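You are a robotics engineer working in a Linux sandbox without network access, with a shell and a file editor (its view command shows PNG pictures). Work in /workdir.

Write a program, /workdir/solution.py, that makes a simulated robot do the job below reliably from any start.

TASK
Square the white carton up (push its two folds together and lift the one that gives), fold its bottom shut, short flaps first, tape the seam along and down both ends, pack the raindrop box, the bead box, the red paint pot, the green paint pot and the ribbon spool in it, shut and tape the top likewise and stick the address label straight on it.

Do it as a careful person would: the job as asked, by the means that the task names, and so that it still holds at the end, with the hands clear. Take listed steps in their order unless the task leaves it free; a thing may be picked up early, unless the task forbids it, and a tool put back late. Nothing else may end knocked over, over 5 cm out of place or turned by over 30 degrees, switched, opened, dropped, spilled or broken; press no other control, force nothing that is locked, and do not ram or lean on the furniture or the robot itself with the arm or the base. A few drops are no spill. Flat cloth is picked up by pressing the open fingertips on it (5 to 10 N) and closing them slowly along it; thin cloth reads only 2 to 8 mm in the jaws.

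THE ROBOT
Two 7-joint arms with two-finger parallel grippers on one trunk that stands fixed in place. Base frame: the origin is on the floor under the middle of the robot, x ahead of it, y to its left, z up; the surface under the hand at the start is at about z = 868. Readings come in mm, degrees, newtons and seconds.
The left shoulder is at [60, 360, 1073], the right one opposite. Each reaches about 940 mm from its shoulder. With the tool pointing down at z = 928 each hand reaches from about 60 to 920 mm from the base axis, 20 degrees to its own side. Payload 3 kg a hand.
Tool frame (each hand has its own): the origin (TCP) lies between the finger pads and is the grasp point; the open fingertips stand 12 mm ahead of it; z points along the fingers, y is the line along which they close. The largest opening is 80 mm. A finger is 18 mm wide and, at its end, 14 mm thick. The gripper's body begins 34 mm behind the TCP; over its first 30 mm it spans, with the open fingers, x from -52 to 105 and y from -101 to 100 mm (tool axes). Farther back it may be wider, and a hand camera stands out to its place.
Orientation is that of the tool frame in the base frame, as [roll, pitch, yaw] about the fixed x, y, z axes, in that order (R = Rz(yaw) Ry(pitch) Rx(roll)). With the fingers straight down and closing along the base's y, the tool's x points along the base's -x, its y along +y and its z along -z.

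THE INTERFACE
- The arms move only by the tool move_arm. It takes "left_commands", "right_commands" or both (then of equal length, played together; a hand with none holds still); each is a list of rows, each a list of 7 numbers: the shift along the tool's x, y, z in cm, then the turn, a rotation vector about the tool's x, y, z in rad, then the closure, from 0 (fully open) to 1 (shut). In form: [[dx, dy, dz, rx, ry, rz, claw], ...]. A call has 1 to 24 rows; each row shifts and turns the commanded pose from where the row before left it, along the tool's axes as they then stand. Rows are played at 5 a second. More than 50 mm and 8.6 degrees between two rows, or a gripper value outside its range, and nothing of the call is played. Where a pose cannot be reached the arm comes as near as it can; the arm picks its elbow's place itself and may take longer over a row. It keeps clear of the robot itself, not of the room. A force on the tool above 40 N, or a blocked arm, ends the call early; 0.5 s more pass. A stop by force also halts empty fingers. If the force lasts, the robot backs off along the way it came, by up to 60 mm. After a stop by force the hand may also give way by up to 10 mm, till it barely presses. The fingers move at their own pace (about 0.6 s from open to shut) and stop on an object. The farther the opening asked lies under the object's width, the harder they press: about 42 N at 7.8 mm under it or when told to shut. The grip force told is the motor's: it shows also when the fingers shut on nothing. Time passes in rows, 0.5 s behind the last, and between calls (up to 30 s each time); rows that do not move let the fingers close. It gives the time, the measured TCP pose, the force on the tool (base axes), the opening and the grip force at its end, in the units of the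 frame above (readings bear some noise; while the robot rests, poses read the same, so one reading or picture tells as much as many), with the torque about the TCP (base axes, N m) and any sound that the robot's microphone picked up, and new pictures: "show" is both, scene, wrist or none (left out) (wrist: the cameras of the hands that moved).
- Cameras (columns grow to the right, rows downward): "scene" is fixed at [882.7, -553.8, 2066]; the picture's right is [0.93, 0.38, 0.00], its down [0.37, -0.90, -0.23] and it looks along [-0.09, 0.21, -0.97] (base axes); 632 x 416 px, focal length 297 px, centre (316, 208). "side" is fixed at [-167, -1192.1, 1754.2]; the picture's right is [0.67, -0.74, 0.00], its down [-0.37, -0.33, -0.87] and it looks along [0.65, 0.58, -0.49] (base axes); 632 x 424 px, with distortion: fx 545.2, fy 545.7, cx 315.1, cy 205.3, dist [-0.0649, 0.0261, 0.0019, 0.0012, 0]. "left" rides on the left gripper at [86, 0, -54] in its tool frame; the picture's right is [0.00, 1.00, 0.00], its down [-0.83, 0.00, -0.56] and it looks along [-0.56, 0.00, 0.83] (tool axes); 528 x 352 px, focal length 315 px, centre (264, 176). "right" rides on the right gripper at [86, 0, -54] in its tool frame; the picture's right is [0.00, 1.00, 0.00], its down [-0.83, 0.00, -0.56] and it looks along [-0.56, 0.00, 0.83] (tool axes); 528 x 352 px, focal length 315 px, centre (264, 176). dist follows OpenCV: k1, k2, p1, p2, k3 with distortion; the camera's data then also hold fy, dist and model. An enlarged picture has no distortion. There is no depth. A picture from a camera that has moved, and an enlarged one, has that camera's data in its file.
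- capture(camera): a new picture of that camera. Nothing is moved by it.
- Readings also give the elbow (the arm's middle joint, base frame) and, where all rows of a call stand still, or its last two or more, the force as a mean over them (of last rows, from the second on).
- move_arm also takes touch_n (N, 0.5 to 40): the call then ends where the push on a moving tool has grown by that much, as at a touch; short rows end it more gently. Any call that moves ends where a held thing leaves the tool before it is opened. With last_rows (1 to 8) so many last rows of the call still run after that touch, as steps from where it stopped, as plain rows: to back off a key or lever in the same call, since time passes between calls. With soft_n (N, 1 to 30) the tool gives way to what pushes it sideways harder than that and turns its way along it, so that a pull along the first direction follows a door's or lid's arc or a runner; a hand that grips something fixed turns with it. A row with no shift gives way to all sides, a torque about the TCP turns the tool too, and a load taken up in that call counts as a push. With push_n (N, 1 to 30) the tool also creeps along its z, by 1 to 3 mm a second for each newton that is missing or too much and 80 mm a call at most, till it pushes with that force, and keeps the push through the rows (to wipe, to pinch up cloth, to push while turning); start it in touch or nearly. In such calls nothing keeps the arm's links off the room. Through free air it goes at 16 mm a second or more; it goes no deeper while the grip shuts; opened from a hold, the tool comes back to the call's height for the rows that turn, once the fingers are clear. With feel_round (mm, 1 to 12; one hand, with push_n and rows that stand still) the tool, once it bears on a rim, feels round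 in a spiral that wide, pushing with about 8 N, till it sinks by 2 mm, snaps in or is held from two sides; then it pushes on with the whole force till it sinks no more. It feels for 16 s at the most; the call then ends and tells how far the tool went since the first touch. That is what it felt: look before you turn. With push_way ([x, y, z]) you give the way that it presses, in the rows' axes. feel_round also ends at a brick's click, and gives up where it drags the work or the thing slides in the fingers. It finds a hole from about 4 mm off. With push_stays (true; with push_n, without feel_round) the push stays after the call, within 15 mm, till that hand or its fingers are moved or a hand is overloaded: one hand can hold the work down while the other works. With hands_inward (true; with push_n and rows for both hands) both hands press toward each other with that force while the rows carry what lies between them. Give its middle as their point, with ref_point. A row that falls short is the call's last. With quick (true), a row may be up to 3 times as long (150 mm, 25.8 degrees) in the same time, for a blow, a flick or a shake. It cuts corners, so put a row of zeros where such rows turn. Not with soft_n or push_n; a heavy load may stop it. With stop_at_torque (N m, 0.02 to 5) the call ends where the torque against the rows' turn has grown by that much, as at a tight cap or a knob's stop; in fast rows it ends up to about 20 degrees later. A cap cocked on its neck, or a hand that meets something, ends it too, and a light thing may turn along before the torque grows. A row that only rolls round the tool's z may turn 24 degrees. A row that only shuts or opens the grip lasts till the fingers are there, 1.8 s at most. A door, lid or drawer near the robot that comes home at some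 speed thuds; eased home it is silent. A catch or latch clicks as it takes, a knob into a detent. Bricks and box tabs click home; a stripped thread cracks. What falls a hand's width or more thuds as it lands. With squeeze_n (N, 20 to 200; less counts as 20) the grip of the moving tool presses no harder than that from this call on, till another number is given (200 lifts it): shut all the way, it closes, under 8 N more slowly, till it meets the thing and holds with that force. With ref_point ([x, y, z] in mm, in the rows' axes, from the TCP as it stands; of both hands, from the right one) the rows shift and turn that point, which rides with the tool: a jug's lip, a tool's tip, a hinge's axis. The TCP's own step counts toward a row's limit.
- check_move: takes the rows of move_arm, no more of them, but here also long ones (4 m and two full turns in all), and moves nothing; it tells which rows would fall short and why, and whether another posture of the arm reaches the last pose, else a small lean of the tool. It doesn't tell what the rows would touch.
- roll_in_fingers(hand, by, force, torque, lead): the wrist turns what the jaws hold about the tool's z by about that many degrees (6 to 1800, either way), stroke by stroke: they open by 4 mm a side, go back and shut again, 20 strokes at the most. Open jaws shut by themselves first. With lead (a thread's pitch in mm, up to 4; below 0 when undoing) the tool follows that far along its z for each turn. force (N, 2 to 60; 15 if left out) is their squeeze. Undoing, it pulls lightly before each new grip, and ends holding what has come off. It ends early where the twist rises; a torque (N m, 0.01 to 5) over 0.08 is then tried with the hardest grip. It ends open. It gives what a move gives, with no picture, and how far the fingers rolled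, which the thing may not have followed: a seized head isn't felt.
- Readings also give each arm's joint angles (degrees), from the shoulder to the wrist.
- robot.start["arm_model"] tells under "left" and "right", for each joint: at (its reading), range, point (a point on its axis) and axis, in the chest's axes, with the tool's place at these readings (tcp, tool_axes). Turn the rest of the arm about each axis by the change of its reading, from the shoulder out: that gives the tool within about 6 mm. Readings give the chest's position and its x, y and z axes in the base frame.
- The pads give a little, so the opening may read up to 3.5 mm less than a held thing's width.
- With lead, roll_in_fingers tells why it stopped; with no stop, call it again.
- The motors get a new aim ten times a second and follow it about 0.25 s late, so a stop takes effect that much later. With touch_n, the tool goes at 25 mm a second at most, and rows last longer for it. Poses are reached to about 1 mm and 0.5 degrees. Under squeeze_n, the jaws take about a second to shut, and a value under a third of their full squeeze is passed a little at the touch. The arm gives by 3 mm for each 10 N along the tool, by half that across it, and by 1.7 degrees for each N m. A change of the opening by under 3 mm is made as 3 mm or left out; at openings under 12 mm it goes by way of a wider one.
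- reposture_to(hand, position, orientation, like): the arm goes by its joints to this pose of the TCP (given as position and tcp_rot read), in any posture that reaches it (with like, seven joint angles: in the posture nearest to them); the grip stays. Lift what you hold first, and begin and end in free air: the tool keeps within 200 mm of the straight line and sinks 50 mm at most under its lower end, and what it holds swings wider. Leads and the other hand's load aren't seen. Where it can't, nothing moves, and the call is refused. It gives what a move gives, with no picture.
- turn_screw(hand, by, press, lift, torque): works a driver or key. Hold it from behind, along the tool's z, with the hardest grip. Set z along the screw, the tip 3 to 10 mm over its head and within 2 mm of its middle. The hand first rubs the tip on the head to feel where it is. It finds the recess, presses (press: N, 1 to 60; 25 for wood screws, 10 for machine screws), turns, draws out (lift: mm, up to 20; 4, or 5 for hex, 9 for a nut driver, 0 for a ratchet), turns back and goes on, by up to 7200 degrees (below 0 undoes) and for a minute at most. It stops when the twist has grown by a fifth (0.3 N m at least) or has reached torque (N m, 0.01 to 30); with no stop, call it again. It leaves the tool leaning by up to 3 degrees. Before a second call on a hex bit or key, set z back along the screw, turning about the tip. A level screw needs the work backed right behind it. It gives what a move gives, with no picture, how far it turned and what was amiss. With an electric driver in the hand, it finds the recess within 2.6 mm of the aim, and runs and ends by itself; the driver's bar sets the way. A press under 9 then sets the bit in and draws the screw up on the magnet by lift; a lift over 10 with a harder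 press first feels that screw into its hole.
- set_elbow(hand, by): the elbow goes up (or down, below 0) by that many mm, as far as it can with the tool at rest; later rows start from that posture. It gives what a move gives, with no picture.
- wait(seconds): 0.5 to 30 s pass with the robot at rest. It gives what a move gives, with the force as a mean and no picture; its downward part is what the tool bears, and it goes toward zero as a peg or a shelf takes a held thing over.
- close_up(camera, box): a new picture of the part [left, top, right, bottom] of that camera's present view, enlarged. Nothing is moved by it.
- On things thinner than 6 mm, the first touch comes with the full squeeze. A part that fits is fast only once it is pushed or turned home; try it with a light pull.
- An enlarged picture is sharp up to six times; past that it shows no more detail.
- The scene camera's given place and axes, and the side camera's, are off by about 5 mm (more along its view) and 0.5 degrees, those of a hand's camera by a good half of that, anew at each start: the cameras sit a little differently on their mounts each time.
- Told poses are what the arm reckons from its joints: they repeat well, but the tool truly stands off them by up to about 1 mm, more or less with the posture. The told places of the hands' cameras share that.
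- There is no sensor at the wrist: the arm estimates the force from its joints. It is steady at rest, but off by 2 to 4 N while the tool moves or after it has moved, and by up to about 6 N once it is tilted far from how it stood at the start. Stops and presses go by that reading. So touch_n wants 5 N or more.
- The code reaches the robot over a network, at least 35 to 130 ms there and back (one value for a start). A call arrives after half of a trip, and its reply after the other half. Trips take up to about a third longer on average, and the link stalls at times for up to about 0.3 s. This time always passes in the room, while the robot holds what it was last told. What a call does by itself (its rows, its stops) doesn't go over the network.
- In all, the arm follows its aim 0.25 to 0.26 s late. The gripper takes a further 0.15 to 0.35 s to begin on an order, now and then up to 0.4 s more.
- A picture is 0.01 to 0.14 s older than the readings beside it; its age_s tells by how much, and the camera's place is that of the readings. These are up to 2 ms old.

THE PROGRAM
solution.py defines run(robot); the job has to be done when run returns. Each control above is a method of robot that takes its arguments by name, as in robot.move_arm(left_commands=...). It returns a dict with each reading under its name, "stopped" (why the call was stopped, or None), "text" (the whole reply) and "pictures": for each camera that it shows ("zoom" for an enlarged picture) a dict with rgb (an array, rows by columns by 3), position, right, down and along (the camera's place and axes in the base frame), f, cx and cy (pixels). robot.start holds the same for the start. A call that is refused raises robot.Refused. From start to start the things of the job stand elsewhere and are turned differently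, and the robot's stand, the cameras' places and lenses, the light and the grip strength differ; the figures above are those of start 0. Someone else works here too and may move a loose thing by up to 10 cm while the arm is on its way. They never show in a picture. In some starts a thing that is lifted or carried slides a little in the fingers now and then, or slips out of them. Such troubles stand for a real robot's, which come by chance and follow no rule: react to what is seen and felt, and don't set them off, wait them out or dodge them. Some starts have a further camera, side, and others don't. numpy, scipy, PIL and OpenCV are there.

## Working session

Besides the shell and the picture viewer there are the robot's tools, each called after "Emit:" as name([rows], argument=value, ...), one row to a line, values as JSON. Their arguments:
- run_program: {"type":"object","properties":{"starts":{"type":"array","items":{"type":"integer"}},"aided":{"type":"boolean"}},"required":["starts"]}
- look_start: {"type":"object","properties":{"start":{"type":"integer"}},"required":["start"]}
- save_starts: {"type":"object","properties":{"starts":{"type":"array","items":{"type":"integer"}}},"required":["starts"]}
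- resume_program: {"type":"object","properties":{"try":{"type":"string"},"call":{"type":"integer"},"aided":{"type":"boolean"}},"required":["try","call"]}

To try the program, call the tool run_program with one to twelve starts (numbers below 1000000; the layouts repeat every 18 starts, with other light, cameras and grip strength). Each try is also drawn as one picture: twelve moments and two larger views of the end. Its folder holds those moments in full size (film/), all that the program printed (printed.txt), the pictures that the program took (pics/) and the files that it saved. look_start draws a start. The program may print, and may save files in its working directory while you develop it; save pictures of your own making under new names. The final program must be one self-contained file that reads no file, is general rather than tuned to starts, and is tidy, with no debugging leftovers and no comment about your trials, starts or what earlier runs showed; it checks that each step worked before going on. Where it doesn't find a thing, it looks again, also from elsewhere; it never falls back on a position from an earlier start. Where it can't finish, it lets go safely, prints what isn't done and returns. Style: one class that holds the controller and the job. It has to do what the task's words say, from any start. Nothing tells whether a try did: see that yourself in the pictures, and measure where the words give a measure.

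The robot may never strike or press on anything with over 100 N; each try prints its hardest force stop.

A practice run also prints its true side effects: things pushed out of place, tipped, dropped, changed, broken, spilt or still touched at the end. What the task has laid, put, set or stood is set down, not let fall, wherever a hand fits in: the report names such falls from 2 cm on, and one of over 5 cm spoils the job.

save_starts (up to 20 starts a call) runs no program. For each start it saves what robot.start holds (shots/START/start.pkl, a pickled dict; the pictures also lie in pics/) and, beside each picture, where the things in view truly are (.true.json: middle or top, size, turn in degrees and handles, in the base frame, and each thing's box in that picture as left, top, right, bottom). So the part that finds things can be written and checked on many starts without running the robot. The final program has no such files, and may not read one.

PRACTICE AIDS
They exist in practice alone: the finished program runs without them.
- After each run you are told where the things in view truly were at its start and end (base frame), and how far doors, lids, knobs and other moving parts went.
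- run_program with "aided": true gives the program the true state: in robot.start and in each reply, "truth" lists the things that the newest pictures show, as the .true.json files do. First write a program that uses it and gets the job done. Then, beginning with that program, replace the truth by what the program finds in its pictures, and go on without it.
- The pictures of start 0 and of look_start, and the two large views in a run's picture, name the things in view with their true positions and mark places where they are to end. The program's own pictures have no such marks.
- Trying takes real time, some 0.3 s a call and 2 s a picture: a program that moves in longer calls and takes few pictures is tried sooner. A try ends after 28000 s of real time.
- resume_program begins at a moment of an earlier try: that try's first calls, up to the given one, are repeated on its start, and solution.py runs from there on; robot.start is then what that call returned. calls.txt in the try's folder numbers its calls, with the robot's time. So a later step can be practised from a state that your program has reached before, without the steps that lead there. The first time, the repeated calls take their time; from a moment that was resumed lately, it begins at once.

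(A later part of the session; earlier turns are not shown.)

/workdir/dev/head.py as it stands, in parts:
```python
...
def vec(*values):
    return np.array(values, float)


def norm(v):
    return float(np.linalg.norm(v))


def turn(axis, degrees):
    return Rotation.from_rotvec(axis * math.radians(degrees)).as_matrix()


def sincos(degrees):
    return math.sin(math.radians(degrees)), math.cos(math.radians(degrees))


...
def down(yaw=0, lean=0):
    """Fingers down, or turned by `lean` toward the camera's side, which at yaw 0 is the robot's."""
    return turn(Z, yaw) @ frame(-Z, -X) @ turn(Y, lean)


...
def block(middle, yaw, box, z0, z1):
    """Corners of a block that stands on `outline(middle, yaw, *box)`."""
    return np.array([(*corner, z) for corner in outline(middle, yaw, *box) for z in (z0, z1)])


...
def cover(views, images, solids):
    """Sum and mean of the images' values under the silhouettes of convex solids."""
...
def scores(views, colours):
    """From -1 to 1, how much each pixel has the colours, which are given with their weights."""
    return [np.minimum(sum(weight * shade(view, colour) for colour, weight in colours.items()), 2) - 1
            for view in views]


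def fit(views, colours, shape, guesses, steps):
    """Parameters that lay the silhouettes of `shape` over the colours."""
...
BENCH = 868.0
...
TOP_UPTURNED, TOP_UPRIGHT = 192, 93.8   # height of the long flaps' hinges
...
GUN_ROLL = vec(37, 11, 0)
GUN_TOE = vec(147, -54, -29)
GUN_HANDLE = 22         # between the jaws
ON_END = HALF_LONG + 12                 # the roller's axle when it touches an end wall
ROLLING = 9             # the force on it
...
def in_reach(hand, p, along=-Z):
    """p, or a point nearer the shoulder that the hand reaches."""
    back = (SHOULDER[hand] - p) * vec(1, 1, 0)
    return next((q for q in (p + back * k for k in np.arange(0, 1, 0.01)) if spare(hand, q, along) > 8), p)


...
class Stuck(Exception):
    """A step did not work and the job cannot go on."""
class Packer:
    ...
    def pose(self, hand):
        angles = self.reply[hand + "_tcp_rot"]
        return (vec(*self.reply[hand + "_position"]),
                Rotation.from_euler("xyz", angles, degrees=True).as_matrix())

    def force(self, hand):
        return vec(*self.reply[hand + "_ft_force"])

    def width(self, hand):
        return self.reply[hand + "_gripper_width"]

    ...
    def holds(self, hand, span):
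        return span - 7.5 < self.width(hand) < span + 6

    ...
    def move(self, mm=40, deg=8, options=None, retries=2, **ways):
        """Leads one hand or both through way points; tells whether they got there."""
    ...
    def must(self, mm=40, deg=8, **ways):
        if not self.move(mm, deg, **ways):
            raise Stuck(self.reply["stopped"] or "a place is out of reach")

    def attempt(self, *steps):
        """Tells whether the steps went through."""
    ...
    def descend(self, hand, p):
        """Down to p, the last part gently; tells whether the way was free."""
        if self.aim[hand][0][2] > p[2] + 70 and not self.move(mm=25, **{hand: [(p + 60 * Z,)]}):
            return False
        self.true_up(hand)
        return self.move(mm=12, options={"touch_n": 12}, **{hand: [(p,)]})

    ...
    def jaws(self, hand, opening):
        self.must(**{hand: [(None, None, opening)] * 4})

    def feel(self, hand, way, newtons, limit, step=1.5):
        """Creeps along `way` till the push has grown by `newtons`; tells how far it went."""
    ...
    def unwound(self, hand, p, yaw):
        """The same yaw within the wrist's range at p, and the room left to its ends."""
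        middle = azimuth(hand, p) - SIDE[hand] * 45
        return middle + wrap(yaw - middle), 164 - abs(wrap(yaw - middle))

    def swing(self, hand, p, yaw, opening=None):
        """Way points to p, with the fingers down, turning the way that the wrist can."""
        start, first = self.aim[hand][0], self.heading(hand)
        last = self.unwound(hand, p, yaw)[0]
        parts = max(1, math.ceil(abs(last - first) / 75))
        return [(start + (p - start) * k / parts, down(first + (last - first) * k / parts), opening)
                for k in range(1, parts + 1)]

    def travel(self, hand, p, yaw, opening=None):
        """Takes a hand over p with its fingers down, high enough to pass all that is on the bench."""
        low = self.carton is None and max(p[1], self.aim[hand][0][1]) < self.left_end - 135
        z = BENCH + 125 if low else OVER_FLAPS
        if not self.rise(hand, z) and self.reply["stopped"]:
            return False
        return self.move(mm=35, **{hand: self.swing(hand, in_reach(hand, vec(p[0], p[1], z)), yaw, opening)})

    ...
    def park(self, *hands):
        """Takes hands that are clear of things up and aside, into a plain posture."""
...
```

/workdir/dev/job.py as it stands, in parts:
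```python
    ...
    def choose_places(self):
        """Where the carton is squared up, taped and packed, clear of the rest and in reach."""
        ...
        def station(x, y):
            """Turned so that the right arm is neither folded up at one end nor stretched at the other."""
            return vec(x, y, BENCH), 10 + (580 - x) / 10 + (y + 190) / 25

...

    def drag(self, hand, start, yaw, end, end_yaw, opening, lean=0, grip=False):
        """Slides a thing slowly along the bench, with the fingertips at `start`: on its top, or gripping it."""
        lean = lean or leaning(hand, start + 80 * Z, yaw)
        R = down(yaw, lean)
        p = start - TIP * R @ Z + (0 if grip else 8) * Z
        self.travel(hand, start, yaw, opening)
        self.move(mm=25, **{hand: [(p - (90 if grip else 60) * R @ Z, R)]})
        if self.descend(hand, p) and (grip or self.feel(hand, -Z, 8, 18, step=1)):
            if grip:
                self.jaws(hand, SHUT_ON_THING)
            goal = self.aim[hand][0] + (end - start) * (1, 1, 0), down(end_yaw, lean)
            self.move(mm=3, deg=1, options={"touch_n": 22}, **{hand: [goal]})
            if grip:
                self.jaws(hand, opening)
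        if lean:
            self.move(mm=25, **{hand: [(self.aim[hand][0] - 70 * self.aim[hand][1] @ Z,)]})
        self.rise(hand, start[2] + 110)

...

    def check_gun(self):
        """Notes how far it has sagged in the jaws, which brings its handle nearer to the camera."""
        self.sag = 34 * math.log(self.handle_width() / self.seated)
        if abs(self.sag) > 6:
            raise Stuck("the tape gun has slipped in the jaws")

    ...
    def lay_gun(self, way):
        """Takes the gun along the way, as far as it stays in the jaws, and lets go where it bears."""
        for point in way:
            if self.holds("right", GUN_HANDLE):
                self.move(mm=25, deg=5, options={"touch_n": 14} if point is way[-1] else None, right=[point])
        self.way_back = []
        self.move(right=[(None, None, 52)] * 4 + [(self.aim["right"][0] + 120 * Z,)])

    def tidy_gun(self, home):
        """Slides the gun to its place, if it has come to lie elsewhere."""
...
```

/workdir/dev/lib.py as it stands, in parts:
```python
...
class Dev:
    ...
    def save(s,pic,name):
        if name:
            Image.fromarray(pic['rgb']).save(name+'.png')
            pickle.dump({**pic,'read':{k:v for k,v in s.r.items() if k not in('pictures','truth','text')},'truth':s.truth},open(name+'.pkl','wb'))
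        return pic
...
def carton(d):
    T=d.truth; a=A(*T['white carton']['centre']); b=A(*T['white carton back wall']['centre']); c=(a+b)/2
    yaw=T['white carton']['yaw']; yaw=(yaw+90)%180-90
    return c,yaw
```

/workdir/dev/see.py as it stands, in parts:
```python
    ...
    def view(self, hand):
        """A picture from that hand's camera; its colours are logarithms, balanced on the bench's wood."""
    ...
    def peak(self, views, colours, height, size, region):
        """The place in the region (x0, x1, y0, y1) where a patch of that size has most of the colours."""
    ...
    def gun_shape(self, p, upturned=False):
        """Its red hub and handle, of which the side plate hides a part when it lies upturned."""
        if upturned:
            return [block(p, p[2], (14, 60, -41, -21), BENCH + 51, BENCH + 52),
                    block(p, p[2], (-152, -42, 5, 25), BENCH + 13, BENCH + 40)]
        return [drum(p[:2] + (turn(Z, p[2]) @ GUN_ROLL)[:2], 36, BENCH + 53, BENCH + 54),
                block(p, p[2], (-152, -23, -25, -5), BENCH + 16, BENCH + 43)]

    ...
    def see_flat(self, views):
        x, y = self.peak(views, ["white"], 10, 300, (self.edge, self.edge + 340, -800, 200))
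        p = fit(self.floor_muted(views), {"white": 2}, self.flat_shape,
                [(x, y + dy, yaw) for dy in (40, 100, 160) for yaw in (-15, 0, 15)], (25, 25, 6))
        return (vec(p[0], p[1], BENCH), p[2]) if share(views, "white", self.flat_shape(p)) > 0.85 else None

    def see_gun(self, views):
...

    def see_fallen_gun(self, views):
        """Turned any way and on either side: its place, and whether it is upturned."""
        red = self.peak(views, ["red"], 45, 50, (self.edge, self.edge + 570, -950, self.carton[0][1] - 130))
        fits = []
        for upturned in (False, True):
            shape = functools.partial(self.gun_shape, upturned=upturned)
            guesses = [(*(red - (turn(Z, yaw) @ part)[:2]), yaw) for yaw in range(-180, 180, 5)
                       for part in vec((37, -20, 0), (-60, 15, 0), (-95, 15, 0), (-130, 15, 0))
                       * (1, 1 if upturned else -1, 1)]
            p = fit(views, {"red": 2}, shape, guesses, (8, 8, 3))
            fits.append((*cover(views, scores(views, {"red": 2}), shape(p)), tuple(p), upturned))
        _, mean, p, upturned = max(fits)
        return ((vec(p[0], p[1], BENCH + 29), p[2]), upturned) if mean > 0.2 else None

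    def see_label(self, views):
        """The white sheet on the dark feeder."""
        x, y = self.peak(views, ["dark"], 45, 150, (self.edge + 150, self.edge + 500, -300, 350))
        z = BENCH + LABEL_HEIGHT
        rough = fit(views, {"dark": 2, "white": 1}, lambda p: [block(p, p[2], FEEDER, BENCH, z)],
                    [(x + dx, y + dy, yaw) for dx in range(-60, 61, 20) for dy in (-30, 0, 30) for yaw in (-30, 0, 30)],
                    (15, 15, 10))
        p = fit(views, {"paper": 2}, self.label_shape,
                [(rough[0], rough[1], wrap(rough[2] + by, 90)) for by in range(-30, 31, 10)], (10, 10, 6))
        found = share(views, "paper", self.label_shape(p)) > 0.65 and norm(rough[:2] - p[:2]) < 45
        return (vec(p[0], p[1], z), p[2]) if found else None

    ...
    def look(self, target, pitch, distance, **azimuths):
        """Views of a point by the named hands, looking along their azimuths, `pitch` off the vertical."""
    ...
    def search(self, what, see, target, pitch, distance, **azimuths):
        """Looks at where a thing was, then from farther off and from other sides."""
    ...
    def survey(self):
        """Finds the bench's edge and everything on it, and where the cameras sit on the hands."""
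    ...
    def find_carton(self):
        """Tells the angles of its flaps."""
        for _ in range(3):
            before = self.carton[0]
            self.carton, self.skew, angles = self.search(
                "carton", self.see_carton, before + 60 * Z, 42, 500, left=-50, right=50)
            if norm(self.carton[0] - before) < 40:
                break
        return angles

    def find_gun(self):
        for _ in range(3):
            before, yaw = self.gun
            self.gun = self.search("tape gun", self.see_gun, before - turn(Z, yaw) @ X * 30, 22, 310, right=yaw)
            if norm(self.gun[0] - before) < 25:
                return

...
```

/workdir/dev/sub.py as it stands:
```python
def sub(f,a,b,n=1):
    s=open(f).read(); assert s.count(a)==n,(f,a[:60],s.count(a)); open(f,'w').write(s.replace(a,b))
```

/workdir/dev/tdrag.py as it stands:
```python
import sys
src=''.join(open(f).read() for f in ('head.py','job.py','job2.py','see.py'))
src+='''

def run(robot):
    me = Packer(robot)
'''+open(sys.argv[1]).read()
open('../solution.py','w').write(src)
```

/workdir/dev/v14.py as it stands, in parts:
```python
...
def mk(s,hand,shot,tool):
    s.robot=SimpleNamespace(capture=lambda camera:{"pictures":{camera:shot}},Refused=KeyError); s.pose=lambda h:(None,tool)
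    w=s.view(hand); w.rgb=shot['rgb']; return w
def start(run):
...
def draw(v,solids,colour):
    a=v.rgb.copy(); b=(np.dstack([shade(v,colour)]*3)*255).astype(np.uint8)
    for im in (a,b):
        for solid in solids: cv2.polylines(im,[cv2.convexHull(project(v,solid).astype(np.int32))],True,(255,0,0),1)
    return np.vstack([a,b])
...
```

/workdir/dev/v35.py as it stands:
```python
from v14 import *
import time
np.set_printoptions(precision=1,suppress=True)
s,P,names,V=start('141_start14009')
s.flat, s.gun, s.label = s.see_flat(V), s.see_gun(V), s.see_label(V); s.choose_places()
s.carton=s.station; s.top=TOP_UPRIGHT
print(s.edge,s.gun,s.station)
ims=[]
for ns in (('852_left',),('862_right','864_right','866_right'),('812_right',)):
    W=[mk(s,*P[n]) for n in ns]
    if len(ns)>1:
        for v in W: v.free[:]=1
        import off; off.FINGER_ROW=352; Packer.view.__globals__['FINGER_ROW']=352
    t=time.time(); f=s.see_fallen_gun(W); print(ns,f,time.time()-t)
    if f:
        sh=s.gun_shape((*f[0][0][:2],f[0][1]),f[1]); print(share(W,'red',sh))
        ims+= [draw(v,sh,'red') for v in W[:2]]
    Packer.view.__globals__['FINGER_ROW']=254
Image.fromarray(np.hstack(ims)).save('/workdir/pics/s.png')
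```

View /workdir/pics/s.png

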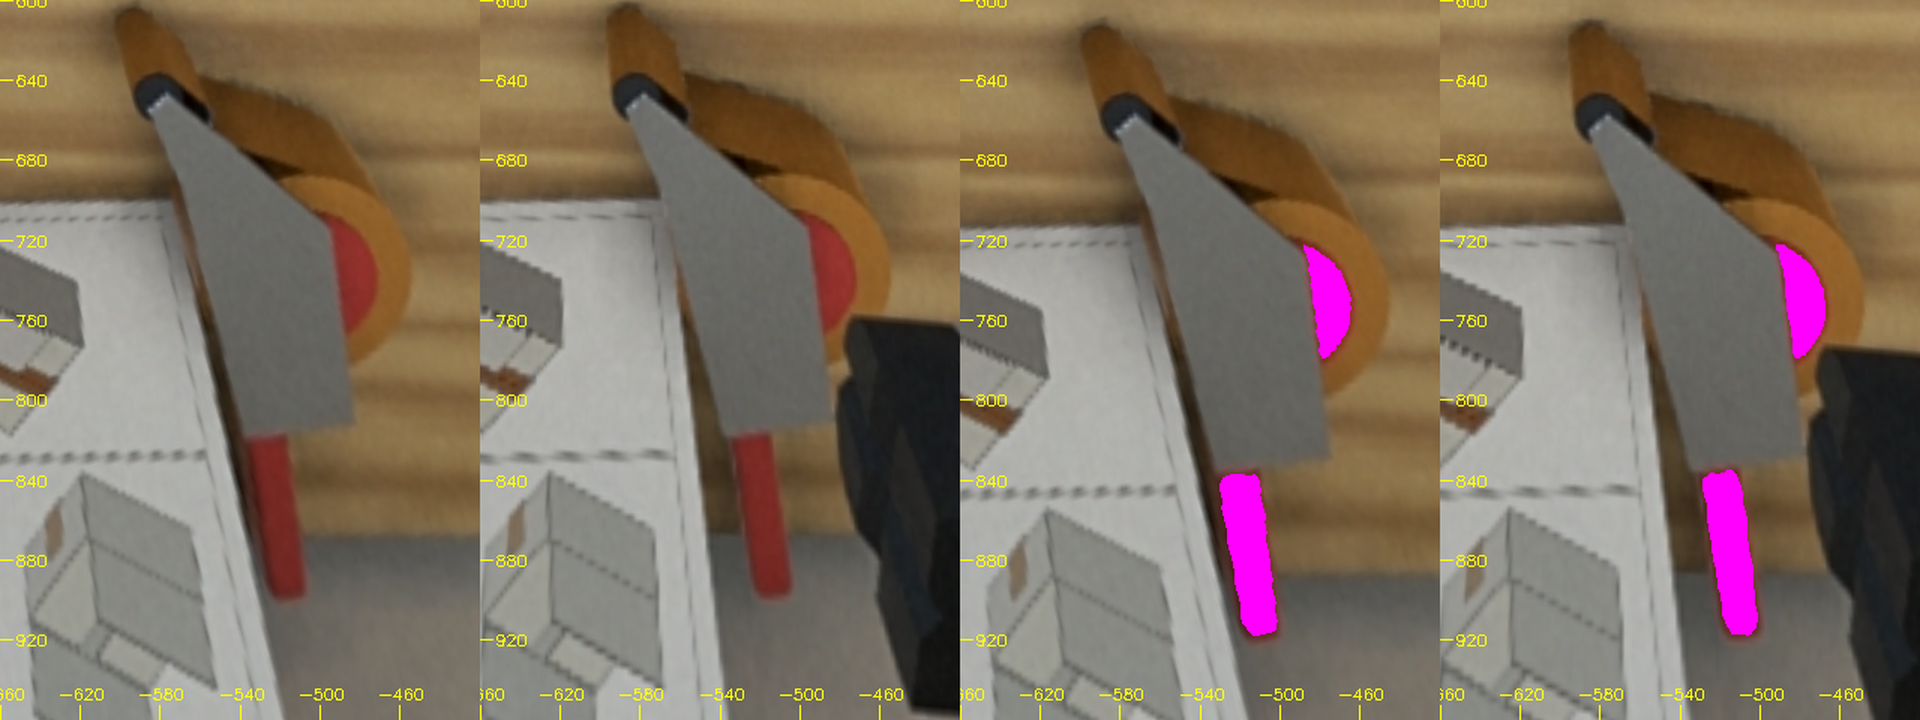

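```bash
cd /workdir/dev; cat > e42.py <<'E'
from sub import sub
sub('see.py','''            return [block(p, p[2], (14, 60, -41, -21), BENCH + 51, BENCH + 52),
                    block(p, p[2], (-152, -42, 5, 25), BENCH + 13, BENCH + 40)]
''','''            return [block(p, p[2], (14, 62, -44, -26), BENCH + 53, BENCH + 54),
                    block(p, p[2], (-150, -48, 5, 25), BENCH + 6, BENCH + 34)]
''')
s=open('see.py').read()
a=s.index('    def see_fallen_gun'); b=s.index('    def see_label')
s=s[:a]+'''    def see_fallen_gun(self, views):
        """Turned any way and on either side: its place, and whether it lies upturned."""
        red = self.peak(views, ["red"], 45, 50, (self.edge, self.edge + 570, -950, self.carton[0][1] - 130))
        colours, fits = {"red": 2, "pink": 2}, []       # the handle's gloss looks pink
        for upturned, side in ((False, -1), (True, 1)):
            shape = functools.partial(self.gun_shape, upturned=upturned)
            guesses = [(*(red - (turn(Z, yaw) @ vec(x, y * side, 0))[:2]), yaw) for yaw in range(-180, 180, 5)
                       for x, y in ((37, -20), (-70, 15), (-100, 15), (-130, 15))]
            p = fit(views, colours, shape, guesses, (8, 8, 3))
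            fits.append((*cover(views, scores(views, colours), shape(p)), tuple(p), upturned))
        _, mean, p, upturned = max(fits)
        return ((vec(p[0], p[1], BENCH + 29), p[2]), upturned) if mean > 0.2 else None

'''+s[b:]
open('see.py','w').write(s)
sub('see.py','''        for _ in range(3):
            before, yaw = self.gun
            self.gun = self.search("tape gun", self.see_gun, before - turn(Z, yaw) @ X * 30, 22, 310, right=yaw)
            if norm(self.gun[0] - before) < 25:
                return
''','''        for _ in range(6):
            before, yaw = self.gun
            try:
                self.gun = self.search("tape gun", self.see_gun, before - turn(Z, yaw) @ X * 30, 22, 310, right=yaw)
            except Stuck:
                self.rescue_gun()
                continue
            if norm(self.gun[0] - before) < 25:
                return
        raise Stuck("could not find the tape gun")
''')
sub('job.py','''    def check_gun(self):''','''    def rescue_gun(self):
        """For a gun that has fallen far off or upturned: slides it into the open, and from there sets it right."""
        clear = vec(self.edge + 170, self.station[0][1] - 340, BENCH + 29)
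        for _ in range(5):
            self.park("right")
            (middle, yaw), upturned = self.search("tape gun", self.see_fallen_gun, clear + 70 * X, 22, 520, right=0)
            if norm(middle - clear) < 60:
                self.gun = clear - 40 * X, 0
                self.attempt(lambda: self.hoist_gun((middle, yaw), upturned))
                self.lay_gun([])
                return
            top = middle + turn(Z, yaw) @ X * GUN_ROLL[0] + 27 * Z
            self.drag("right", top, 180, top + clear - middle, 180, 8, lean=30, newtons=14)
        raise Stuck("could not slide the tape gun into the open")

    def hoist_gun(self, place, upturned):
        """Hangs the gun by its handle's end, round which it swings in the jaws, and lays it down hub up."""
        def on_arc(middle, yaw, angle, side=1):
            s, c = sincos(angle)
            return middle + turn(Z, yaw) @ vec(GUN_NOSE - GUN_SPAN * c, -15 * side, GUN_SPAN * s - 5)

        side, by = -1 if upturned else 1, -place[1] - 180 * upturned
        p, high = on_arc(*place, 0, side), on_arc(*self.gun, 70) + 30 * Z
        high[0] = min(high[0], 600)
        yaw = max((place[1], place[1] + 180),
                  key=lambda yaw: min(self.unwound("right", p, yaw)[1], self.unwound("right", high, yaw + by)[1]))
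        self.travel("right", p, yaw, 52)
        self.descend("right", p)
        self.jaws("right", 0)
        if not self.holds("right", GUN_HANDLE):
            raise Stuck("the tape gun's handle is not in the jaws")
        self.must(mm=15, right=[(in_reach("right", on_arc(*place, angle, side)),) for angle in (20, 40, 60)])
        self.must(mm=15, deg=5, right=[(high,)] + self.swing("right", high, yaw + by)[:0])
        self.must(mm=15, deg=5, right=self.swing("right", high, yaw + by))
        R = down(yaw + by)
        self.must(deg=4, right=[(high, turn(Y, lean) @ R) for lean in (35, 0, -50)])    # gets its nose ahead
        self.move(mm=8, deg=4, options={"touch_n": 20},
                  right=[(on_arc(*self.gun, angle), turn(Y, -min(angle, 50)) @ R) for angle in (70, 55, 40, 25, 12, 1)])

    def check_gun(self):''')
sub('job.py','''        self.must(mm=15, right=[(in_reach("right", on_arc(*place, angle, side)),) for angle in (20, 40, 60)])
        self.must(mm=15, deg=5, right=[(high,)] + self.swing("right", high, yaw + by)[:0])
''','''        self.must(mm=15, right=[(in_reach("right", on_arc(*place, angle, side)),) for angle in (20, 40, 60)] + [(high,)])
''')
sub('job.py','''def drag(self, hand, start, yaw, end, end_yaw, opening, lean=0, grip=False):''','''def drag(self, hand, start, yaw, end, end_yaw, opening, lean=0, grip=False, newtons=8):''')
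sub('job.py','''self.feel(hand, -Z, 8, 18, step=1)):
            if grip:''','''self.feel(hand, -Z, newtons, 18, step=1)):
            if grip:''')
sub('head.py','''GUN_HANDLE = 22         # between the jaws
''','''GUN_NOSE, GUN_SPAN = 154, 286           # its foremost point, and from there to a grip on its handle's end
GUN_HANDLE = 22         # between the jaws
''')
E
python3 e42.py; cat off.py | head -20; sed -i 's/import off; off.FINGER_ROW=352; /import off; /' v35.py; python3 v35.py
cat > body11.txt <<'E'
    np.set_printoptions(precision=0, suppress=True)
    me.survey(); me.choose_places()
    me.carton, me.top = me.station, TOP_UPRIGHT
    plain = me.move
    def logged(*a, **k):
        out = plain(*a, **k)
        print(me.reply["time_s"], out, me.reply["stopped"] or "", me.pose("right")[0], me.force("right"), me.width("right"), me.reply["right_grip_force"])
        return out
    me.move = logged
    fallen = me.see_fallen_gun
    def seen(views):
        out = fallen(views); print("seen", out); return out
    me.see_fallen_gun = seen
    me.find_gun()
    home = me.gun
    print("home", home, me.edge, me.station)
    # throw it over: lay it down upturned
    me.gun = home[0] - 30 * X - 40 * Y, 0
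    me.attempt(lambda: me.hoist_gun((home[0] + turn(Z, home[1]) @ vec(0, -30, 0), home[1]), True))
    me.lay_gun([])
    me.gun = home
    print("RESCUE")
    print(me.attempt(me.find_gun), me.gun)
    me.move = plain
    print(me.attempt(lambda: me.tidy_gun(home)), me.gun)
E
python3 tdrag.py body11.txt
```

```text
# offline access to dumped views
import pickle,glob,sys,numpy as np
from types import SimpleNamespace
exec(''.join(open('/workdir/dev/'+f).read() for f in ('head.py','job.py','job2.py','see.py')))
from PIL import Image
np.set_printoptions(precision=2,suppress=True,linewidth=170)
def load(f):
    d=pickle.load(open(f,'rb')); s=Packer.__new__(Packer); s.__dict__.update(d['state']); s.size=dict(THINGS); s.fallen=set(); s.wood={}; s.cast={}; V=[]
    for v in d['views']:
        s.wood[v['hand']]=v['wood']; s.cast[v['hand']]=v['wood']*vec(1.05,1,.96); s.robot=SimpleNamespace(capture=lambda camera,v=v:{'pictures':{camera:v['shot']}}); s.pose=lambda h,v=v:(None,v['tool'])
        w=s.view(v['hand']); w.rgb=v['shot']['rgb']; V.append(w)
    s.views=V; return s,V,d
370.0 (array([ 565.6, -634.2,  897. ]), np.float64(14.056430604355914)) (array([ 546., -200.,  868.]), 13.0)
('852_left',) ((array([ 873.6, -485.7,  897. ]), np.float64(135.6702265772865)), False) 0.23864006996154785
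0.8026751695082129
('862_right', '864_right', '866_right') None 0.5208890438079834
('812_right',) ((array([ 568.2, -633.8,  897. ]), np.float64(14.994872178400815)), False) 0.26007747650146484
0.8761804137720547
```

View /workdir/pics/s.png

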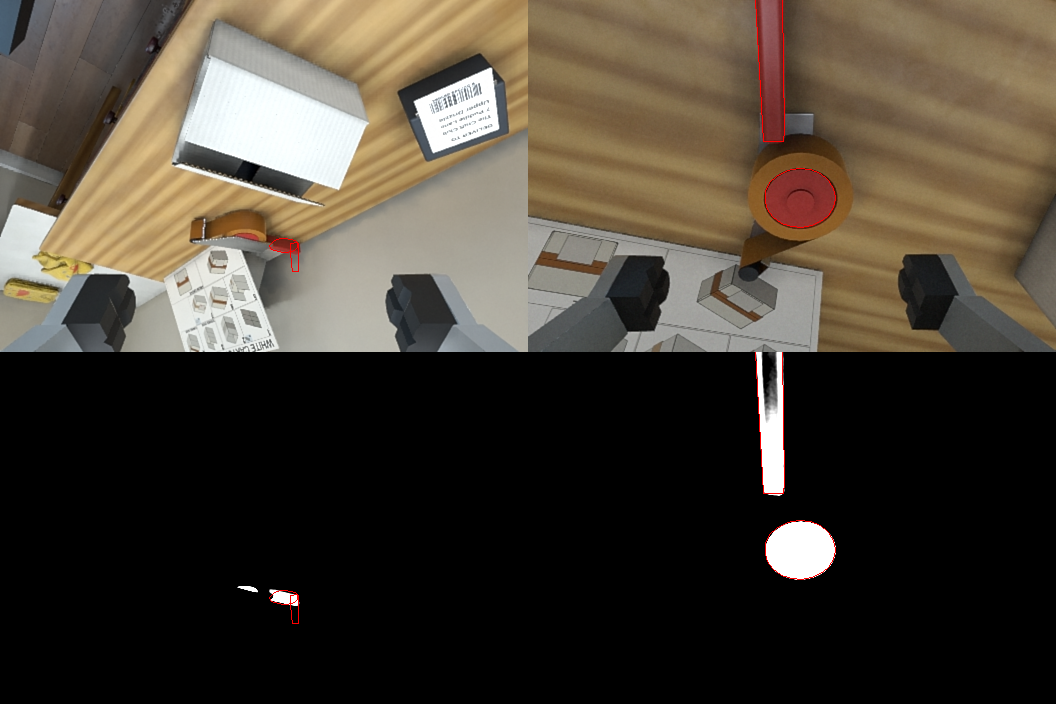

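```bash
cd /workdir/dev; cat > v37.py <<'E'
from v14 import *
np.set_printoptions(precision=1,suppress=True)
s,P,names,V=start('141_start14009')
s.flat, s.gun, s.label = s.see_flat(V), s.see_gun(V), s.see_label(V); s.choose_places()
s.carton=s.station; s.top=TOP_UPRIGHT
ims=[]
for n in ('862_right','866_right'):
    Packer.view.__globals__['FINGER_ROW']=254
    v=mk(s,*P[n]); v.free[:330]=1; W=[v]
    Packer.view.__globals__['FINGER_ROW']=330
    print(s.peak(W, ["red"], 45, 50, (s.edge, s.edge + 570, -950, s.carton[0][1] - 130)))
    print(s.see_fallen_gun(W))
    c={"red": 2, "pink": 2}; shape=functools.partial(s.gun_shape,upturned=True)
    p=fit(W,c,shape,[(780,-512,188)],(8,8,3)); print(p,cover(W,scores(W,c),shape(p)))
    ims.append(draw(v,shape(p),'red'))
Image.fromarray(np.hstack(ims)).save('/workdir/pics/s.png')
E
python3 v37.py
```

```text
[ 865. -518.]
((array([1027.5, -490.4,  897. ]), np.float64(13.614539319046962)), True)
[ 781.9 -510.4  189.7] (30.28361117839813, 0.03437413300612727)
[ 868. -515.]
None
[ 781.2 -512.1  188.9] (121.01868051290514, 0.13182862800970058)
```

View /workdir/pics/s.png

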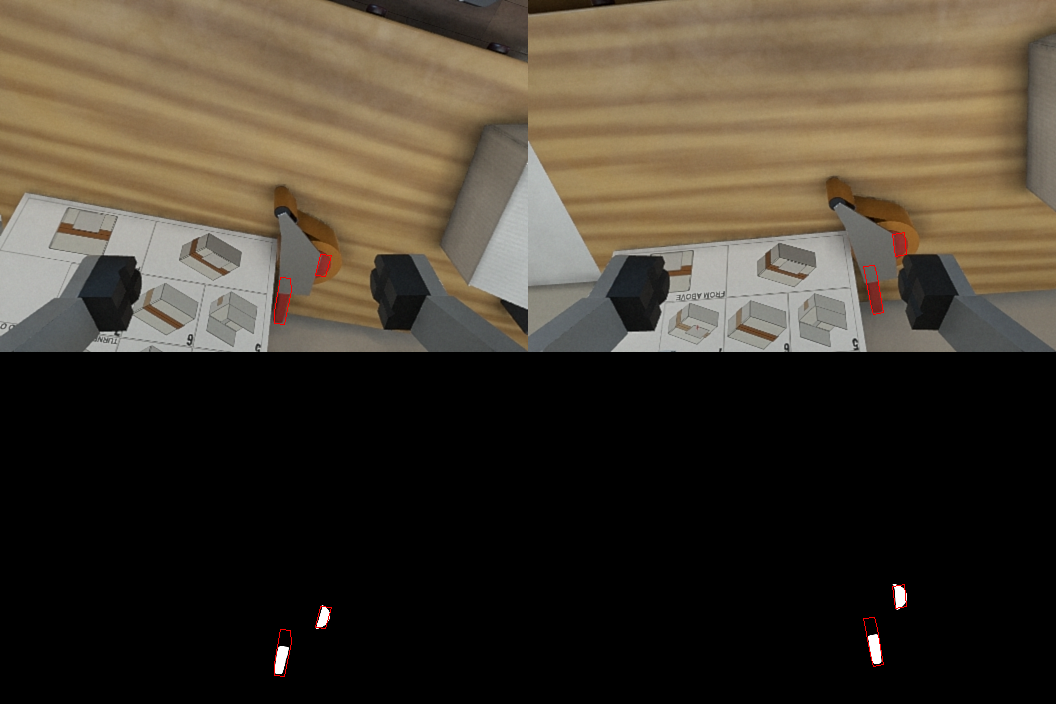

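```bash
cd /workdir/dev; cat > e43.py <<'E'
from sub import sub
sub('see.py','''(-150, -48, 5, 25), BENCH + 6, BENCH + 34)]''','''(-150, -80, 5, 25), BENCH + 8, BENCH + 32)]''')
sub('see.py','''((37, -20), (-70, 15), (-100, 15), (-130, 15))]''','''((37, -11), (37, -34), (-70, 15), (-100, 15), (-115, 15))]''')
sub('job.py','''        for _ in range(5):
            self.park("right")
            (middle, yaw), upturned = self.search("tape gun", self.see_fallen_gun, clear + 70 * X, 22, 520, right=0)
            if norm(middle - clear) < 60:
''','''        for way in (0, 0, 20, 0, -20, 0):
            self.park("right")
            found = self.see_fallen_gun(self.look(clear - 20 * X, 20, 460, right=way)
                                        + self.look(clear + 170 * X, 28, 460, right=way))
            if not found:
                continue
            (middle, yaw), upturned = found
            if norm(middle - clear) < 60:
''')
sub('job.py','''raise Stuck("could not slide the tape gun into the open")''','''raise Stuck("could not get at the tape gun")''')
E
python3 e43.py; python3 v37.py; python3 tdrag.py body11.txt
```

```text
[ 865. -518.]
((array([ 918.2, -540.5,  897. ]), np.float64(-162.29224313193626)), True)
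[ 781.9 -511.   189.1] (222.1133869886398, 0.3205099379345452)
[ 868. -515.]
((array([ 781.2, -511.9,  897. ]), np.float64(-171.14035570855697)), True)
[ 781.2 -511.7  188.4] (303.0186805129051, 0.41283198979959823)
```

Emit:
run_program(starts=[14009,14017,8])

```text
start 14009: the program ran to its end; ended at 58 s after 33 calls; force stops 0; side effects: none; picture: runs/143_start14009/film.png
truly, at the start (base frame, mm): white carton middle [557.0, -238.0, 870.0], turned -89.0 degrees; raindrop box middle [563.0, -57.0, 884.0], turned 42.0 degrees; white carton inside top [518.0, -239.0, 971.0], turned -89.0 degrees; bead box middle [551.0, 173.0, 885.0], turned 36.0 degrees; red paint pot middle [422.0, -64.0, 890.0], turned -17.0 degrees; green paint pot middle [499.0, 43.0, 890.0], turned 160.0 degrees; ribbon spool middle [631.0, 45.0, 881.0], turned 176.0 degrees; address label middle [730.0, 12.0, 943.0], turned -106.0 degrees; white carton back wall middle [563.0, -438.0, 881.0], turned to 178.0 degrees (shut 90.0, open 0.0); white carton back bottom flap middle [466.0, -441.0, 881.0], turned to 0.0 degrees (shut 90.0, open 0.0); white carton back top flap middle [659.0, -436.0, 881.0], turned to 0.0 degrees (shut 90.0, open 0.0); white carton right bottom flap middle [471.0, -456.0, 873.0], turned to -0.0 degrees (shut 90.0, open 0.0); white carton left wall middle [557.0, -223.0, 877.0], turned to 2.0 degrees (shut 90.0, open 0.0); white carton left bottom flap middle [465.0, -226.0, 877.0], turned to 0.0 degrees (shut 90.0, open 0.0); white carton front bottom flap middle [461.0, -241.0, 870.0], turned to 0.0 degrees (shut 90.0, open 0.0); white carton left top flap middle [649.0, -221.0, 877.0], turned to 0.0 degrees (shut 90.0, open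 0.0)
truly, at the end (base frame, mm): white carton middle [557.0, -238.0, 870.0], turned -89.0 degrees; raindrop box middle [563.0, -57.0, 884.0], turned 42.0 degrees; white carton inside top [518.0, -239.0, 971.0], turned -89.0 degrees; bead box middle [551.0, 173.0, 885.0], turned 36.0 degrees; red paint pot middle [422.0, -64.0, 890.0], turned -17.0 degrees; green paint pot middle [499.0, 43.0, 890.0], turned 160.0 degrees; ribbon spool middle [631.0, 45.0, 881.0], turned 176.0 degrees; address label middle [730.0, 12.0, 943.0], turned -106.0 degrees; red tape gun middle [708.0, -807.0, 897.0], turned 97.0 degrees; carton leaflet middle [846.0, -749.0, 1001.0], turned -90.0 degrees; white carton right top flap middle [655.0, -451.0, 873.0], turned to -0.0 degrees (shut 90.0, open 0.0)
truly, parts that move: white carton back wall turns from 90 (shut) to 0 (open) degrees: 178 at the start, 178 to 178 on the way, 178 at the end; white carton back bottom flap turns from 90 (shut) to 0 (open) degrees: 0 at the start, 0 to 0 on the way, 0 at the end; white carton back top flap turns from 90 (shut) to 0 (open) degrees: 0 at the start, 0 to 0 on the way, 0 at the end; white carton right bottom flap turns from 90 (shut) to 0 (open) degrees: -0 at the start, -0 to -0 on the way, -0 at the end; white carton left wall turns from 90 (shut) to 0 (open) degrees: 2 at the start, 2 to 2 on the way, 2 at the end; white carton left bottom flap turns from 90 (shut) to 0 (open) degrees: 0 at the start, 0 to 0 on the way, 0 at the end; white carton front bottom flap turns from 90 (shut) to 0 (open) degrees: 0 at the start, 0 to 0 on the way, 0 at the end; white carton left top flap turns from 90 (shut) to 0 (open) degrees: 0 at the start, 0 to 0 on the way, 0 at the end
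16.8 True  [ 504. -651. 1124.] [2. 0. 0.] 80.0 0.1
home (array([ 565., -634.,  897.]), np.float64(14.140957203404923)) 370.0 (array([ 546., -200.,  868.]), 13.0)
18.2 True  [ 440. -680. 1112.] [ 0. -1. -1.] 51.9 0.1
20.2 True  [ 440. -681.  951.] [ 1. -2. -1.] 51.9 0.0
23.2 True  [ 440. -680.  893.] [ 2. -1. -2.] 51.9 0.0
25.0 True  [ 440. -680.  893.] [ 2. -1. -2.] 21.8 22.0
31.4 True  [ 591. -688. 1190.] [ 1. -0. -5.] 21.8 21.8
40.2 True  [ 592. -689. 1191.] [ 2. -2. -6.] 21.8 22.2
42.6 False  [ 592. -688. 1190.] [ 0.  0. -5.] 21.8 22.1
Setback: a place is out of reach
44.6 False  [ 590. -687. 1193.] [ 1. -1. -0.] 51.9 0.0
RESCUE
50.0 True  [ 503. -650. 1125.] [ 2.  0. -1.] 80.0 0.2
53.2 False  [ 670. -822. 1124.] [ 1.  1. -1.] 80.0 0.1
True (array([ 710., -807.,  897.]), np.float64(96.65781991370882))
Setback: a place is out of reach
False (array([ 710., -807.,  897.]), np.float64(96.76716346567326))

start 14017: the program ran to its end; ended at 239 s after 156 calls; force stops 0; side effects: none; picture: runs/143_start14017/film.png
truly, at the start (base frame, mm): white carton middle [660.0, -80.0, 870.0], turned -90.0 degrees; raindrop box middle [681.0, 88.0, 884.0], turned 57.0 degrees; white carton inside top [620.0, -80.0, 971.0], turned -90.0 degrees; bead box middle [653.0, 230.0, 885.0], turned -104.0 degrees; red paint pot middle [560.0, 86.0, 890.0], turned 61.0 degrees; green paint pot middle [641.0, 294.0, 890.0], turned 172.0 degrees; ribbon spool middle [526.0, 324.0, 881.0], turned 68.0 degrees; address label middle [808.0, 150.0, 943.0], turned -90.0 degrees; white carton back bottom flap middle [564.0, -280.0, 881.0], turned to 0.0 degrees (shut 90.0, open 0.0); white carton right bottom flap middle [568.0, -295.0, 873.0], turned to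 -0.0 degrees (shut 90.0, open 0.0); white carton back wall middle [660.0, -280.0, 881.0], turned to 178.0 degrees (shut 90.0, open 0.0); white carton front bottom flap middle [564.0, -80.0, 870.0], turned to 0.0 degrees (shut 90.0, open 0.0); white carton left bottom flap middle [568.0, -65.0, 877.0], turned to 0.0 degrees (shut 90.0, open 0.0); white carton right wall middle [660.0, -295.0, 873.0], turned to 2.0 degrees (shut 90.0, open 0.0); white carton left wall middle [660.0, -65.0, 877.0], turned to 2.0 degrees (shut 90.0, open 0.0); white carton back top flap middle [756.0, -280.0, 881.0], turned to 0.0 degrees (shut 90.0, open 0.0)
truly, at the end (base frame, mm): white carton middle [660.0, -80.0, 870.0], turned -90.0 degrees; raindrop box middle [681.0, 88.0, 884.0], turned 57.0 degrees; white carton inside top [620.0, -80.0, 971.0], turned -90.0 degrees; bead box middle [653.0, 230.0, 885.0], turned -104.0 degrees; red paint pot middle [560.0, 86.0, 890.0], turned 61.0 degrees; green paint pot middle [641.0, 294.0, 890.0], turned 172.0 degrees; ribbon spool middle [526.0, 324.0, 881.0], turned 68.0 degrees; address label middle [808.0, 150.0, 943.0], turned -90.0 degrees; red tape gun middle [641.0, -590.0, 895.0], turned 0.0 degrees; white carton back wall middle [660.0, -280.0, 881.0], turned to 178.0 degrees (shut 90.0, open 0.0); white carton right wall middle [660.0, -295.0, 873.0], turned to 2.0 degrees (shut 90.0, open 0.0); white carton back top flap middle [756.0, -280.0, 881.0], turned to 0.0 degrees (shut 90.0, open 0.0); white carton right top flap middle [752.0, -295.0, 873.0], turned to -0.0 degrees (shut 90.0, open 0.0); white carton back bottom flap middle [564.0, -280.0, 881.0], turned to 0.0 degrees (shut 90.0, open 0.0); white carton right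 bottom flap middle [568.0, -295.0, 873.0], turned to -0.0 degrees (shut 90.0, open 0.0); carton leaflet middle [954.0, -600.0, 1001.0], turned -93.0 degrees
truly, parts that move: white carton back bottom flap turns from 90 (shut) to 0 (open) degrees: 0 at the start, 0 to 0 on the way, 0 at the end; white carton right bottom flap turns from 90 (shut) to 0 (open) degrees: -0 at the start, -0 to -0 on the way, -0 at the end; white carton back wall turns from 90 (shut) to 0 (open) degrees: 178 at the start, 178 to 178 on the way, 178 at the end; white carton front bottom flap turns from 90 (shut) to 0 (open) degrees: 0 at the start, 0 to 0 on the way, 0 at the end; white carton left bottom flap turns from 90 (shut) to 0 (open) degrees: 0 at the start, 0 to 0 on the way, 0 at the end; white carton right wall turns from 90 (shut) to 0 (open) degrees: 2 at the start, 2 to 2 on the way, 2 at the end; white carton left wall turns from 90 (shut) to 0 (open) degrees: 2 at the start, 2 to 2 on the way, 2 at the end; white carton back top flap turns from 90 (shut) to 0 (open) degrees: 0 at the start, 0 to 0 on the way, 0 at the end
-0.] 79.9 0.0
93.4 True  [ 546. -426. 1267.] [ 2. -0. -1.] 79.9 0.1
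95.2 True  [ 685. -426. 1252.] [ 1. -0.  1.] 79.9 0.0
seen None
97.8 True  [ 380. -481. 1230.] [ 2.  0. -0.] 79.9 0.0
99.7 True  [ 551. -452. 1266.] [ 2. -1. -1.] 79.9 0.0
101.6 True  [ 693. -470. 1253.] [ 1. -1. -1.] 79.9 0.0
seen None
104.8 True  [ 380. -481. 1230.] [ 2. -1.  0.] 79.9 0.0
106.8 True  [ 548. -426. 1266.] [ 2.  1. -1.] 79.9 0.0
109.4 True  [ 686. -425. 1253.] [1. 1. 0.] 79.9 0.1
seen None
112.0 True  [ 379. -481. 1230.] [ 2. -1.  0.] 79.9 0.0
114.0 True  [ 551. -399. 1266.] [ 0.  1. -1.] 79.9 0.0
115.8 True  [ 693. -382. 1251.] [ 2.  1. -0.] 79.9 0.1
seen ((array([ 469., -531.,  897.]), np.float64(15.152645701522534)), True)
122.9 True  [ 505. -523. 1112.] [ 2.  1. -1.] 8.6 0.0
124.5 True  [ 468. -522.  995.] [3. 0. 1.] 8.6 0.1
127.7 True  [ 499. -522.  942.] [ 2. -0.  1.] 8.6 0.1
128.4 True  [ 499. -522.  941.] [2. 0. 1.] 8.6 0.2
129.2 True  [ 499. -522.  940.] [ 2. -0.  0.] 8.6 0.1
130.0 True  [ 499. -523.  939.] [ 2. -1.  0.] 8.6 0.1
130.7 True  [ 499. -522.  939.] [ 3. -1.  0.] 8.6 0.1
131.5 True  [ 499. -522.  938.] [ 3. -1.  1.] 8.6 0.0
132.3 True  [ 499. -522.  936.] [ 3. -1.  1.] 8.6 0.1
133.0 True  [ 499. -522.  935.] [ 3. -1.  1.] 8.6 0.1
133.8 True  [ 499. -522.  934.] [ 3. -1.  1.] 8.6 0.0
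134.6 True  [ 499. -522.  933.] [ 2. -0.  1.] 8.6 0.0
135.3 True  [ 499. -522.  932.] [ 2. -0.  2.] 8.6 0.1
136.1 True  [ 499. -522.  931.] [ 2. -0.  2.] 8.6 0.1
136.8 True  [ 499. -522.  930.] [ 2. -0.  1.] 8.6 0.0
137.6 True  [ 499. -522.  929.] [2. 0. 1.] 8.6 0.1
138.4 True  [ 499. -522.  928.] [2. 0. 1.] 8.6 0.1
139.1 True  [ 499. -522.  927.] [2. 0. 1.] 8.6 0.0
139.9 True  [ 499. -522.  926.] [2. 0. 1.] 8.6 0.1
140.7 True  [ 499. -522.  925.] [2. 0. 0.] 8.6 0.1
141.4 True  [ 499. -522.  924.] [2. 0. 0.] 8.6 0.1
142.6 True  [ 464. -522.  984.] [ 2. -1. -0.] 8.6 0.1
143.8 True  [ 464. -522. 1034.] [ 3. -0. -1.] 8.6 0.0
145.7 True  [ 464. -522. 1160.] [3. 0. 0.] 8.6 0.0
151.8 True  [ 381. -482. 1229.] [2. 0. 0.] 8.6 0.0
153.8 True  [ 548. -426. 1265.] [ 2.  0. -1.] 79.9 0.0
155.6 True  [ 687. -426. 1251.] [ 1.  1. -0.] 79.9 0.0
seen None
Setback: could not get at the tape gun
False (array([ 671., -519.,  897.]), np.float64(10.324568977421443))
seen None
seen None
seen None
seen None
seen ((array([ 472., -529.,  897.]), np.float64(10.404266479391588)), True)
seen None
Setback: could not get at the tape gun
False (array([ 671., -519.,  897.]), np.float64(10.324568977421443))

start 8: the program ran to its end; ended at 163 s after 109 calls; force stops 0; side effects: none; picture: runs/143_start8/film.png
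truly, at the start (base frame, mm): white carton middle [560.0, -280.0, 870.0], turned -90.0 degrees; raindrop box middle [450.0, 10.0, 884.0], turned -150.0 degrees; white carton inside top [520.0, -280.0, 971.0], turned -90.0 degrees; bead box middle [606.0, -15.0, 885.0], turned -148.0 degrees; red paint pot middle [426.0, 121.0, 890.0], turned 10.0 degrees; green paint pot middle [607.0, 82.0, 890.0], turned 20.0 degrees; ribbon spool middle [508.0, 117.0, 881.0], turned 32.0 degrees; address label middle [708.0, -50.0, 943.0], turned -90.0 degrees; white carton left bottom flap middle [468.0, -265.0, 877.0], turned to 0.0 degrees (shut 90.0, open 0.0); white carton back bottom flap middle [464.0, -480.0, 881.0], turned to 0.0 degrees (shut 90.0, open 0.0); white carton front bottom flap middle [464.0, -280.0, 870.0], turned to 0.0 degrees (shut 90.0, open 0.0); white carton left wall middle [560.0, -265.0, 877.0], turned to 2.0 degrees (shut 90.0, open 0.0); white carton back wall middle [560.0, -480.0, 881.0], turned to 178.0 degrees (shut 90.0, open 0.0); white carton left top flap middle [652.0, -265.0, 877.0], turned to 0.0 degrees (shut 90.0, open 0.0); white carton back top flap middle [656.0, -480.0, 881.0], turned to 0.0 degrees (shut 90.0, open 0.0); white carton front top flap middle [656.0, -280.0, 870.0], turned to 0.0 degrees (shut 90.0, open 0.0)
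truly, at the end (base frame, mm): raindrop box middle [450.0, 10.0, 884.0], turned -150.0 degrees; white carton inside top [520.0, -280.0, 971.0], turned -90.0 degrees; bead box middle [606.0, -15.0, 885.0], turned -148.0 degrees; red paint pot middle [426.0, 121.0, 890.0], turned 10.0 degrees; green paint pot middle [607.0, 82.0, 890.0], turned 20.0 degrees; ribbon spool middle [508.0, 117.0, 881.0], turned 32.0 degrees; address label middle [708.0, -50.0, 943.0], turned -90.0 degrees; white carton back wall middle [560.0, -480.0, 881.0], turned to 178.0 degrees (shut 90.0, open 0.0); open cardboard box middle [667.0, 478.0, 988.0], turned -87.0 degrees; white carton back top flap middle [656.0, -480.0, 881.0], turned to 0.0 degrees (shut 90.0, open 0.0); white carton back bottom flap middle [464.0, -480.0, 881.0], turned to 0.0 degrees (shut 90.0, open 0.0); carton leaflet middle [840.0, -801.0, 1001.0], turned -89.0 degrees
truly, parts that move: white carton left bottom flap turns from 90 (shut) to 0 (open) degrees: 0 at the start, 0 to 0 on the way, 0 at the end; white carton back bottom flap turns from 90 (shut) to 0 (open) degrees: 0 at the start, 0 to 0 on the way, 0 at the end; white carton front bottom flap turns from 90 (shut) to 0 (open) degrees: 0 at the start, 0 to 0 on the way, 0 at the end; white carton left wall turns from 90 (shut) to 0 (open) degrees: 2 at the start, 2 to 2 on the way, 2 at the end; white carton back wall turns from 90 (shut) to 0 (open) degrees: 178 at the start, 178 to 178 on the way, 178 at the end; white carton left top flap turns from 90 (shut) to 0 (open) degrees: 0 at the start, 0 to 0 on the way, 0 at the end; white carton back top flap turns from 90 (shut) to 0 (open) degrees: 0 at the start, 0 to 0 on the way, 0 at the end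; white carton front top flap turns from 90 (shut) to 0 (open) degrees: 0 at the start, 0 to 0 on the way, 0 at the end
29.6 True  [ 508. -730. 1125.] [ 0.  2. -1.] 79.9 0.0
home (array([ 570., -717.,  897.]), np.float64(10.538720509009226)) 372.0 (array([ 530., -270.,  868.]), 11.8)
36.3 True  [ 444. -756. 1112.] [-0.  0.  0.] 51.8 0.0
38.2 True  [ 442. -757.  952.] [-0.  1. -0.] 51.8 0.0
41.2 True  [ 443. -756.  891.] [ 1. -0. -1.] 51.8 0.0
42.9 True  [ 443. -756.  891.] [ 1. -1. -1.] 22.0 26.0
49.2 True  [ 596. -772. 1190.] [ 1. -1. -5.] 22.0 26.4
58.4 True  [ 598. -771. 1191.] [ 2.  1. -5.] 22.0 25.7
60.2 False  [ 598. -772. 1191.] [ 0.  1. -3.] 22.0 26.3
Setback: a place is out of reach
62.7 False  [ 595. -770. 1192.] [ 1.  1. -1.] 51.8 0.0
RESCUE
65.1 True  [ 507. -729. 1125.] [ 0.  2. -2.] 79.9 0.1
67.6 True  [ 463. -737. 1236.] [-0. -0. -1.] 79.9 0.1
69.3 True  [ 473. -762. 1236.] [ 1.  0. -2.] 79.9 0.0
71.4 True  [ 463. -710. 1236.] [ 0.  1. -1.] 79.9 0.0
73.3 True  [ 382. -480. 1231.] [ 0.  0. -2.] 79.9 0.0
77.1 True  [ 445. -609. 1266.] [ 0.  1. -2.] 79.9 0.1
79.0 True  [ 584. -610. 1252.] [1. 0. 0.] 79.9 0.0
seen None
81.3 True  [ 380. -479. 1229.] [ 1.  0. -1.] 79.9 0.0
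83.1 True  [ 445. -609. 1266.] [ 1. -0. -0.] 79.9 0.1
85.7 True  [ 584. -610. 1252.] [ 2.  1. -0.] 79.9 0.1
seen None
88.7 True  [ 380. -480. 1230.] [ 1.  1. -2.] 79.9 0.1
91.3 True  [ 449. -636. 1267.] [ 2. -0. -0.] 79.9 0.1
93.2 True  [ 592. -653. 1252.] [ 1.  1. -1.] 79.9 0.0
seen None
96.2 True  [ 380. -480. 1230.] [ 2.  1. -1.] 79.9 0.1
98.7 True  [ 444. -609. 1267.] [-0. -0.  0.] 79.9 0.1
100.5 True  [ 583. -609. 1252.] [0. 1. 1.] 79.9 0.1
seen None
103.5 True  [ 380. -479. 1230.] [ 0.  0. -1.] 79.9 0.1
105.2 True  [ 449. -583. 1267.] [ 0. -1. -1.] 79.9 0.1
107.2 True  [ 592. -565. 1253.] [-1.  0.  0.] 79.9 0.1
seen None
109.3 True  [ 380. -479. 1230.] [ 1.  1. -1.] 79.9 0.0
111.0 True  [ 444. -610. 1267.] [ 1.  0. -1.] 79.9 0.0
113.6 True  [ 583. -609. 1253.] [ 1.  1. -2.] 79.9 0.1
seen None
Setback: could not get at the tape gun
False (array([ 570., -717.,  897.]), np.float64(10.538720509009226))
seen None
seen None
seen None
seen None
seen None
seen None
Setback: could not get at the tape gun
False (array([ 570., -717.,  897.]), np.float64(10.538720509009226))
```

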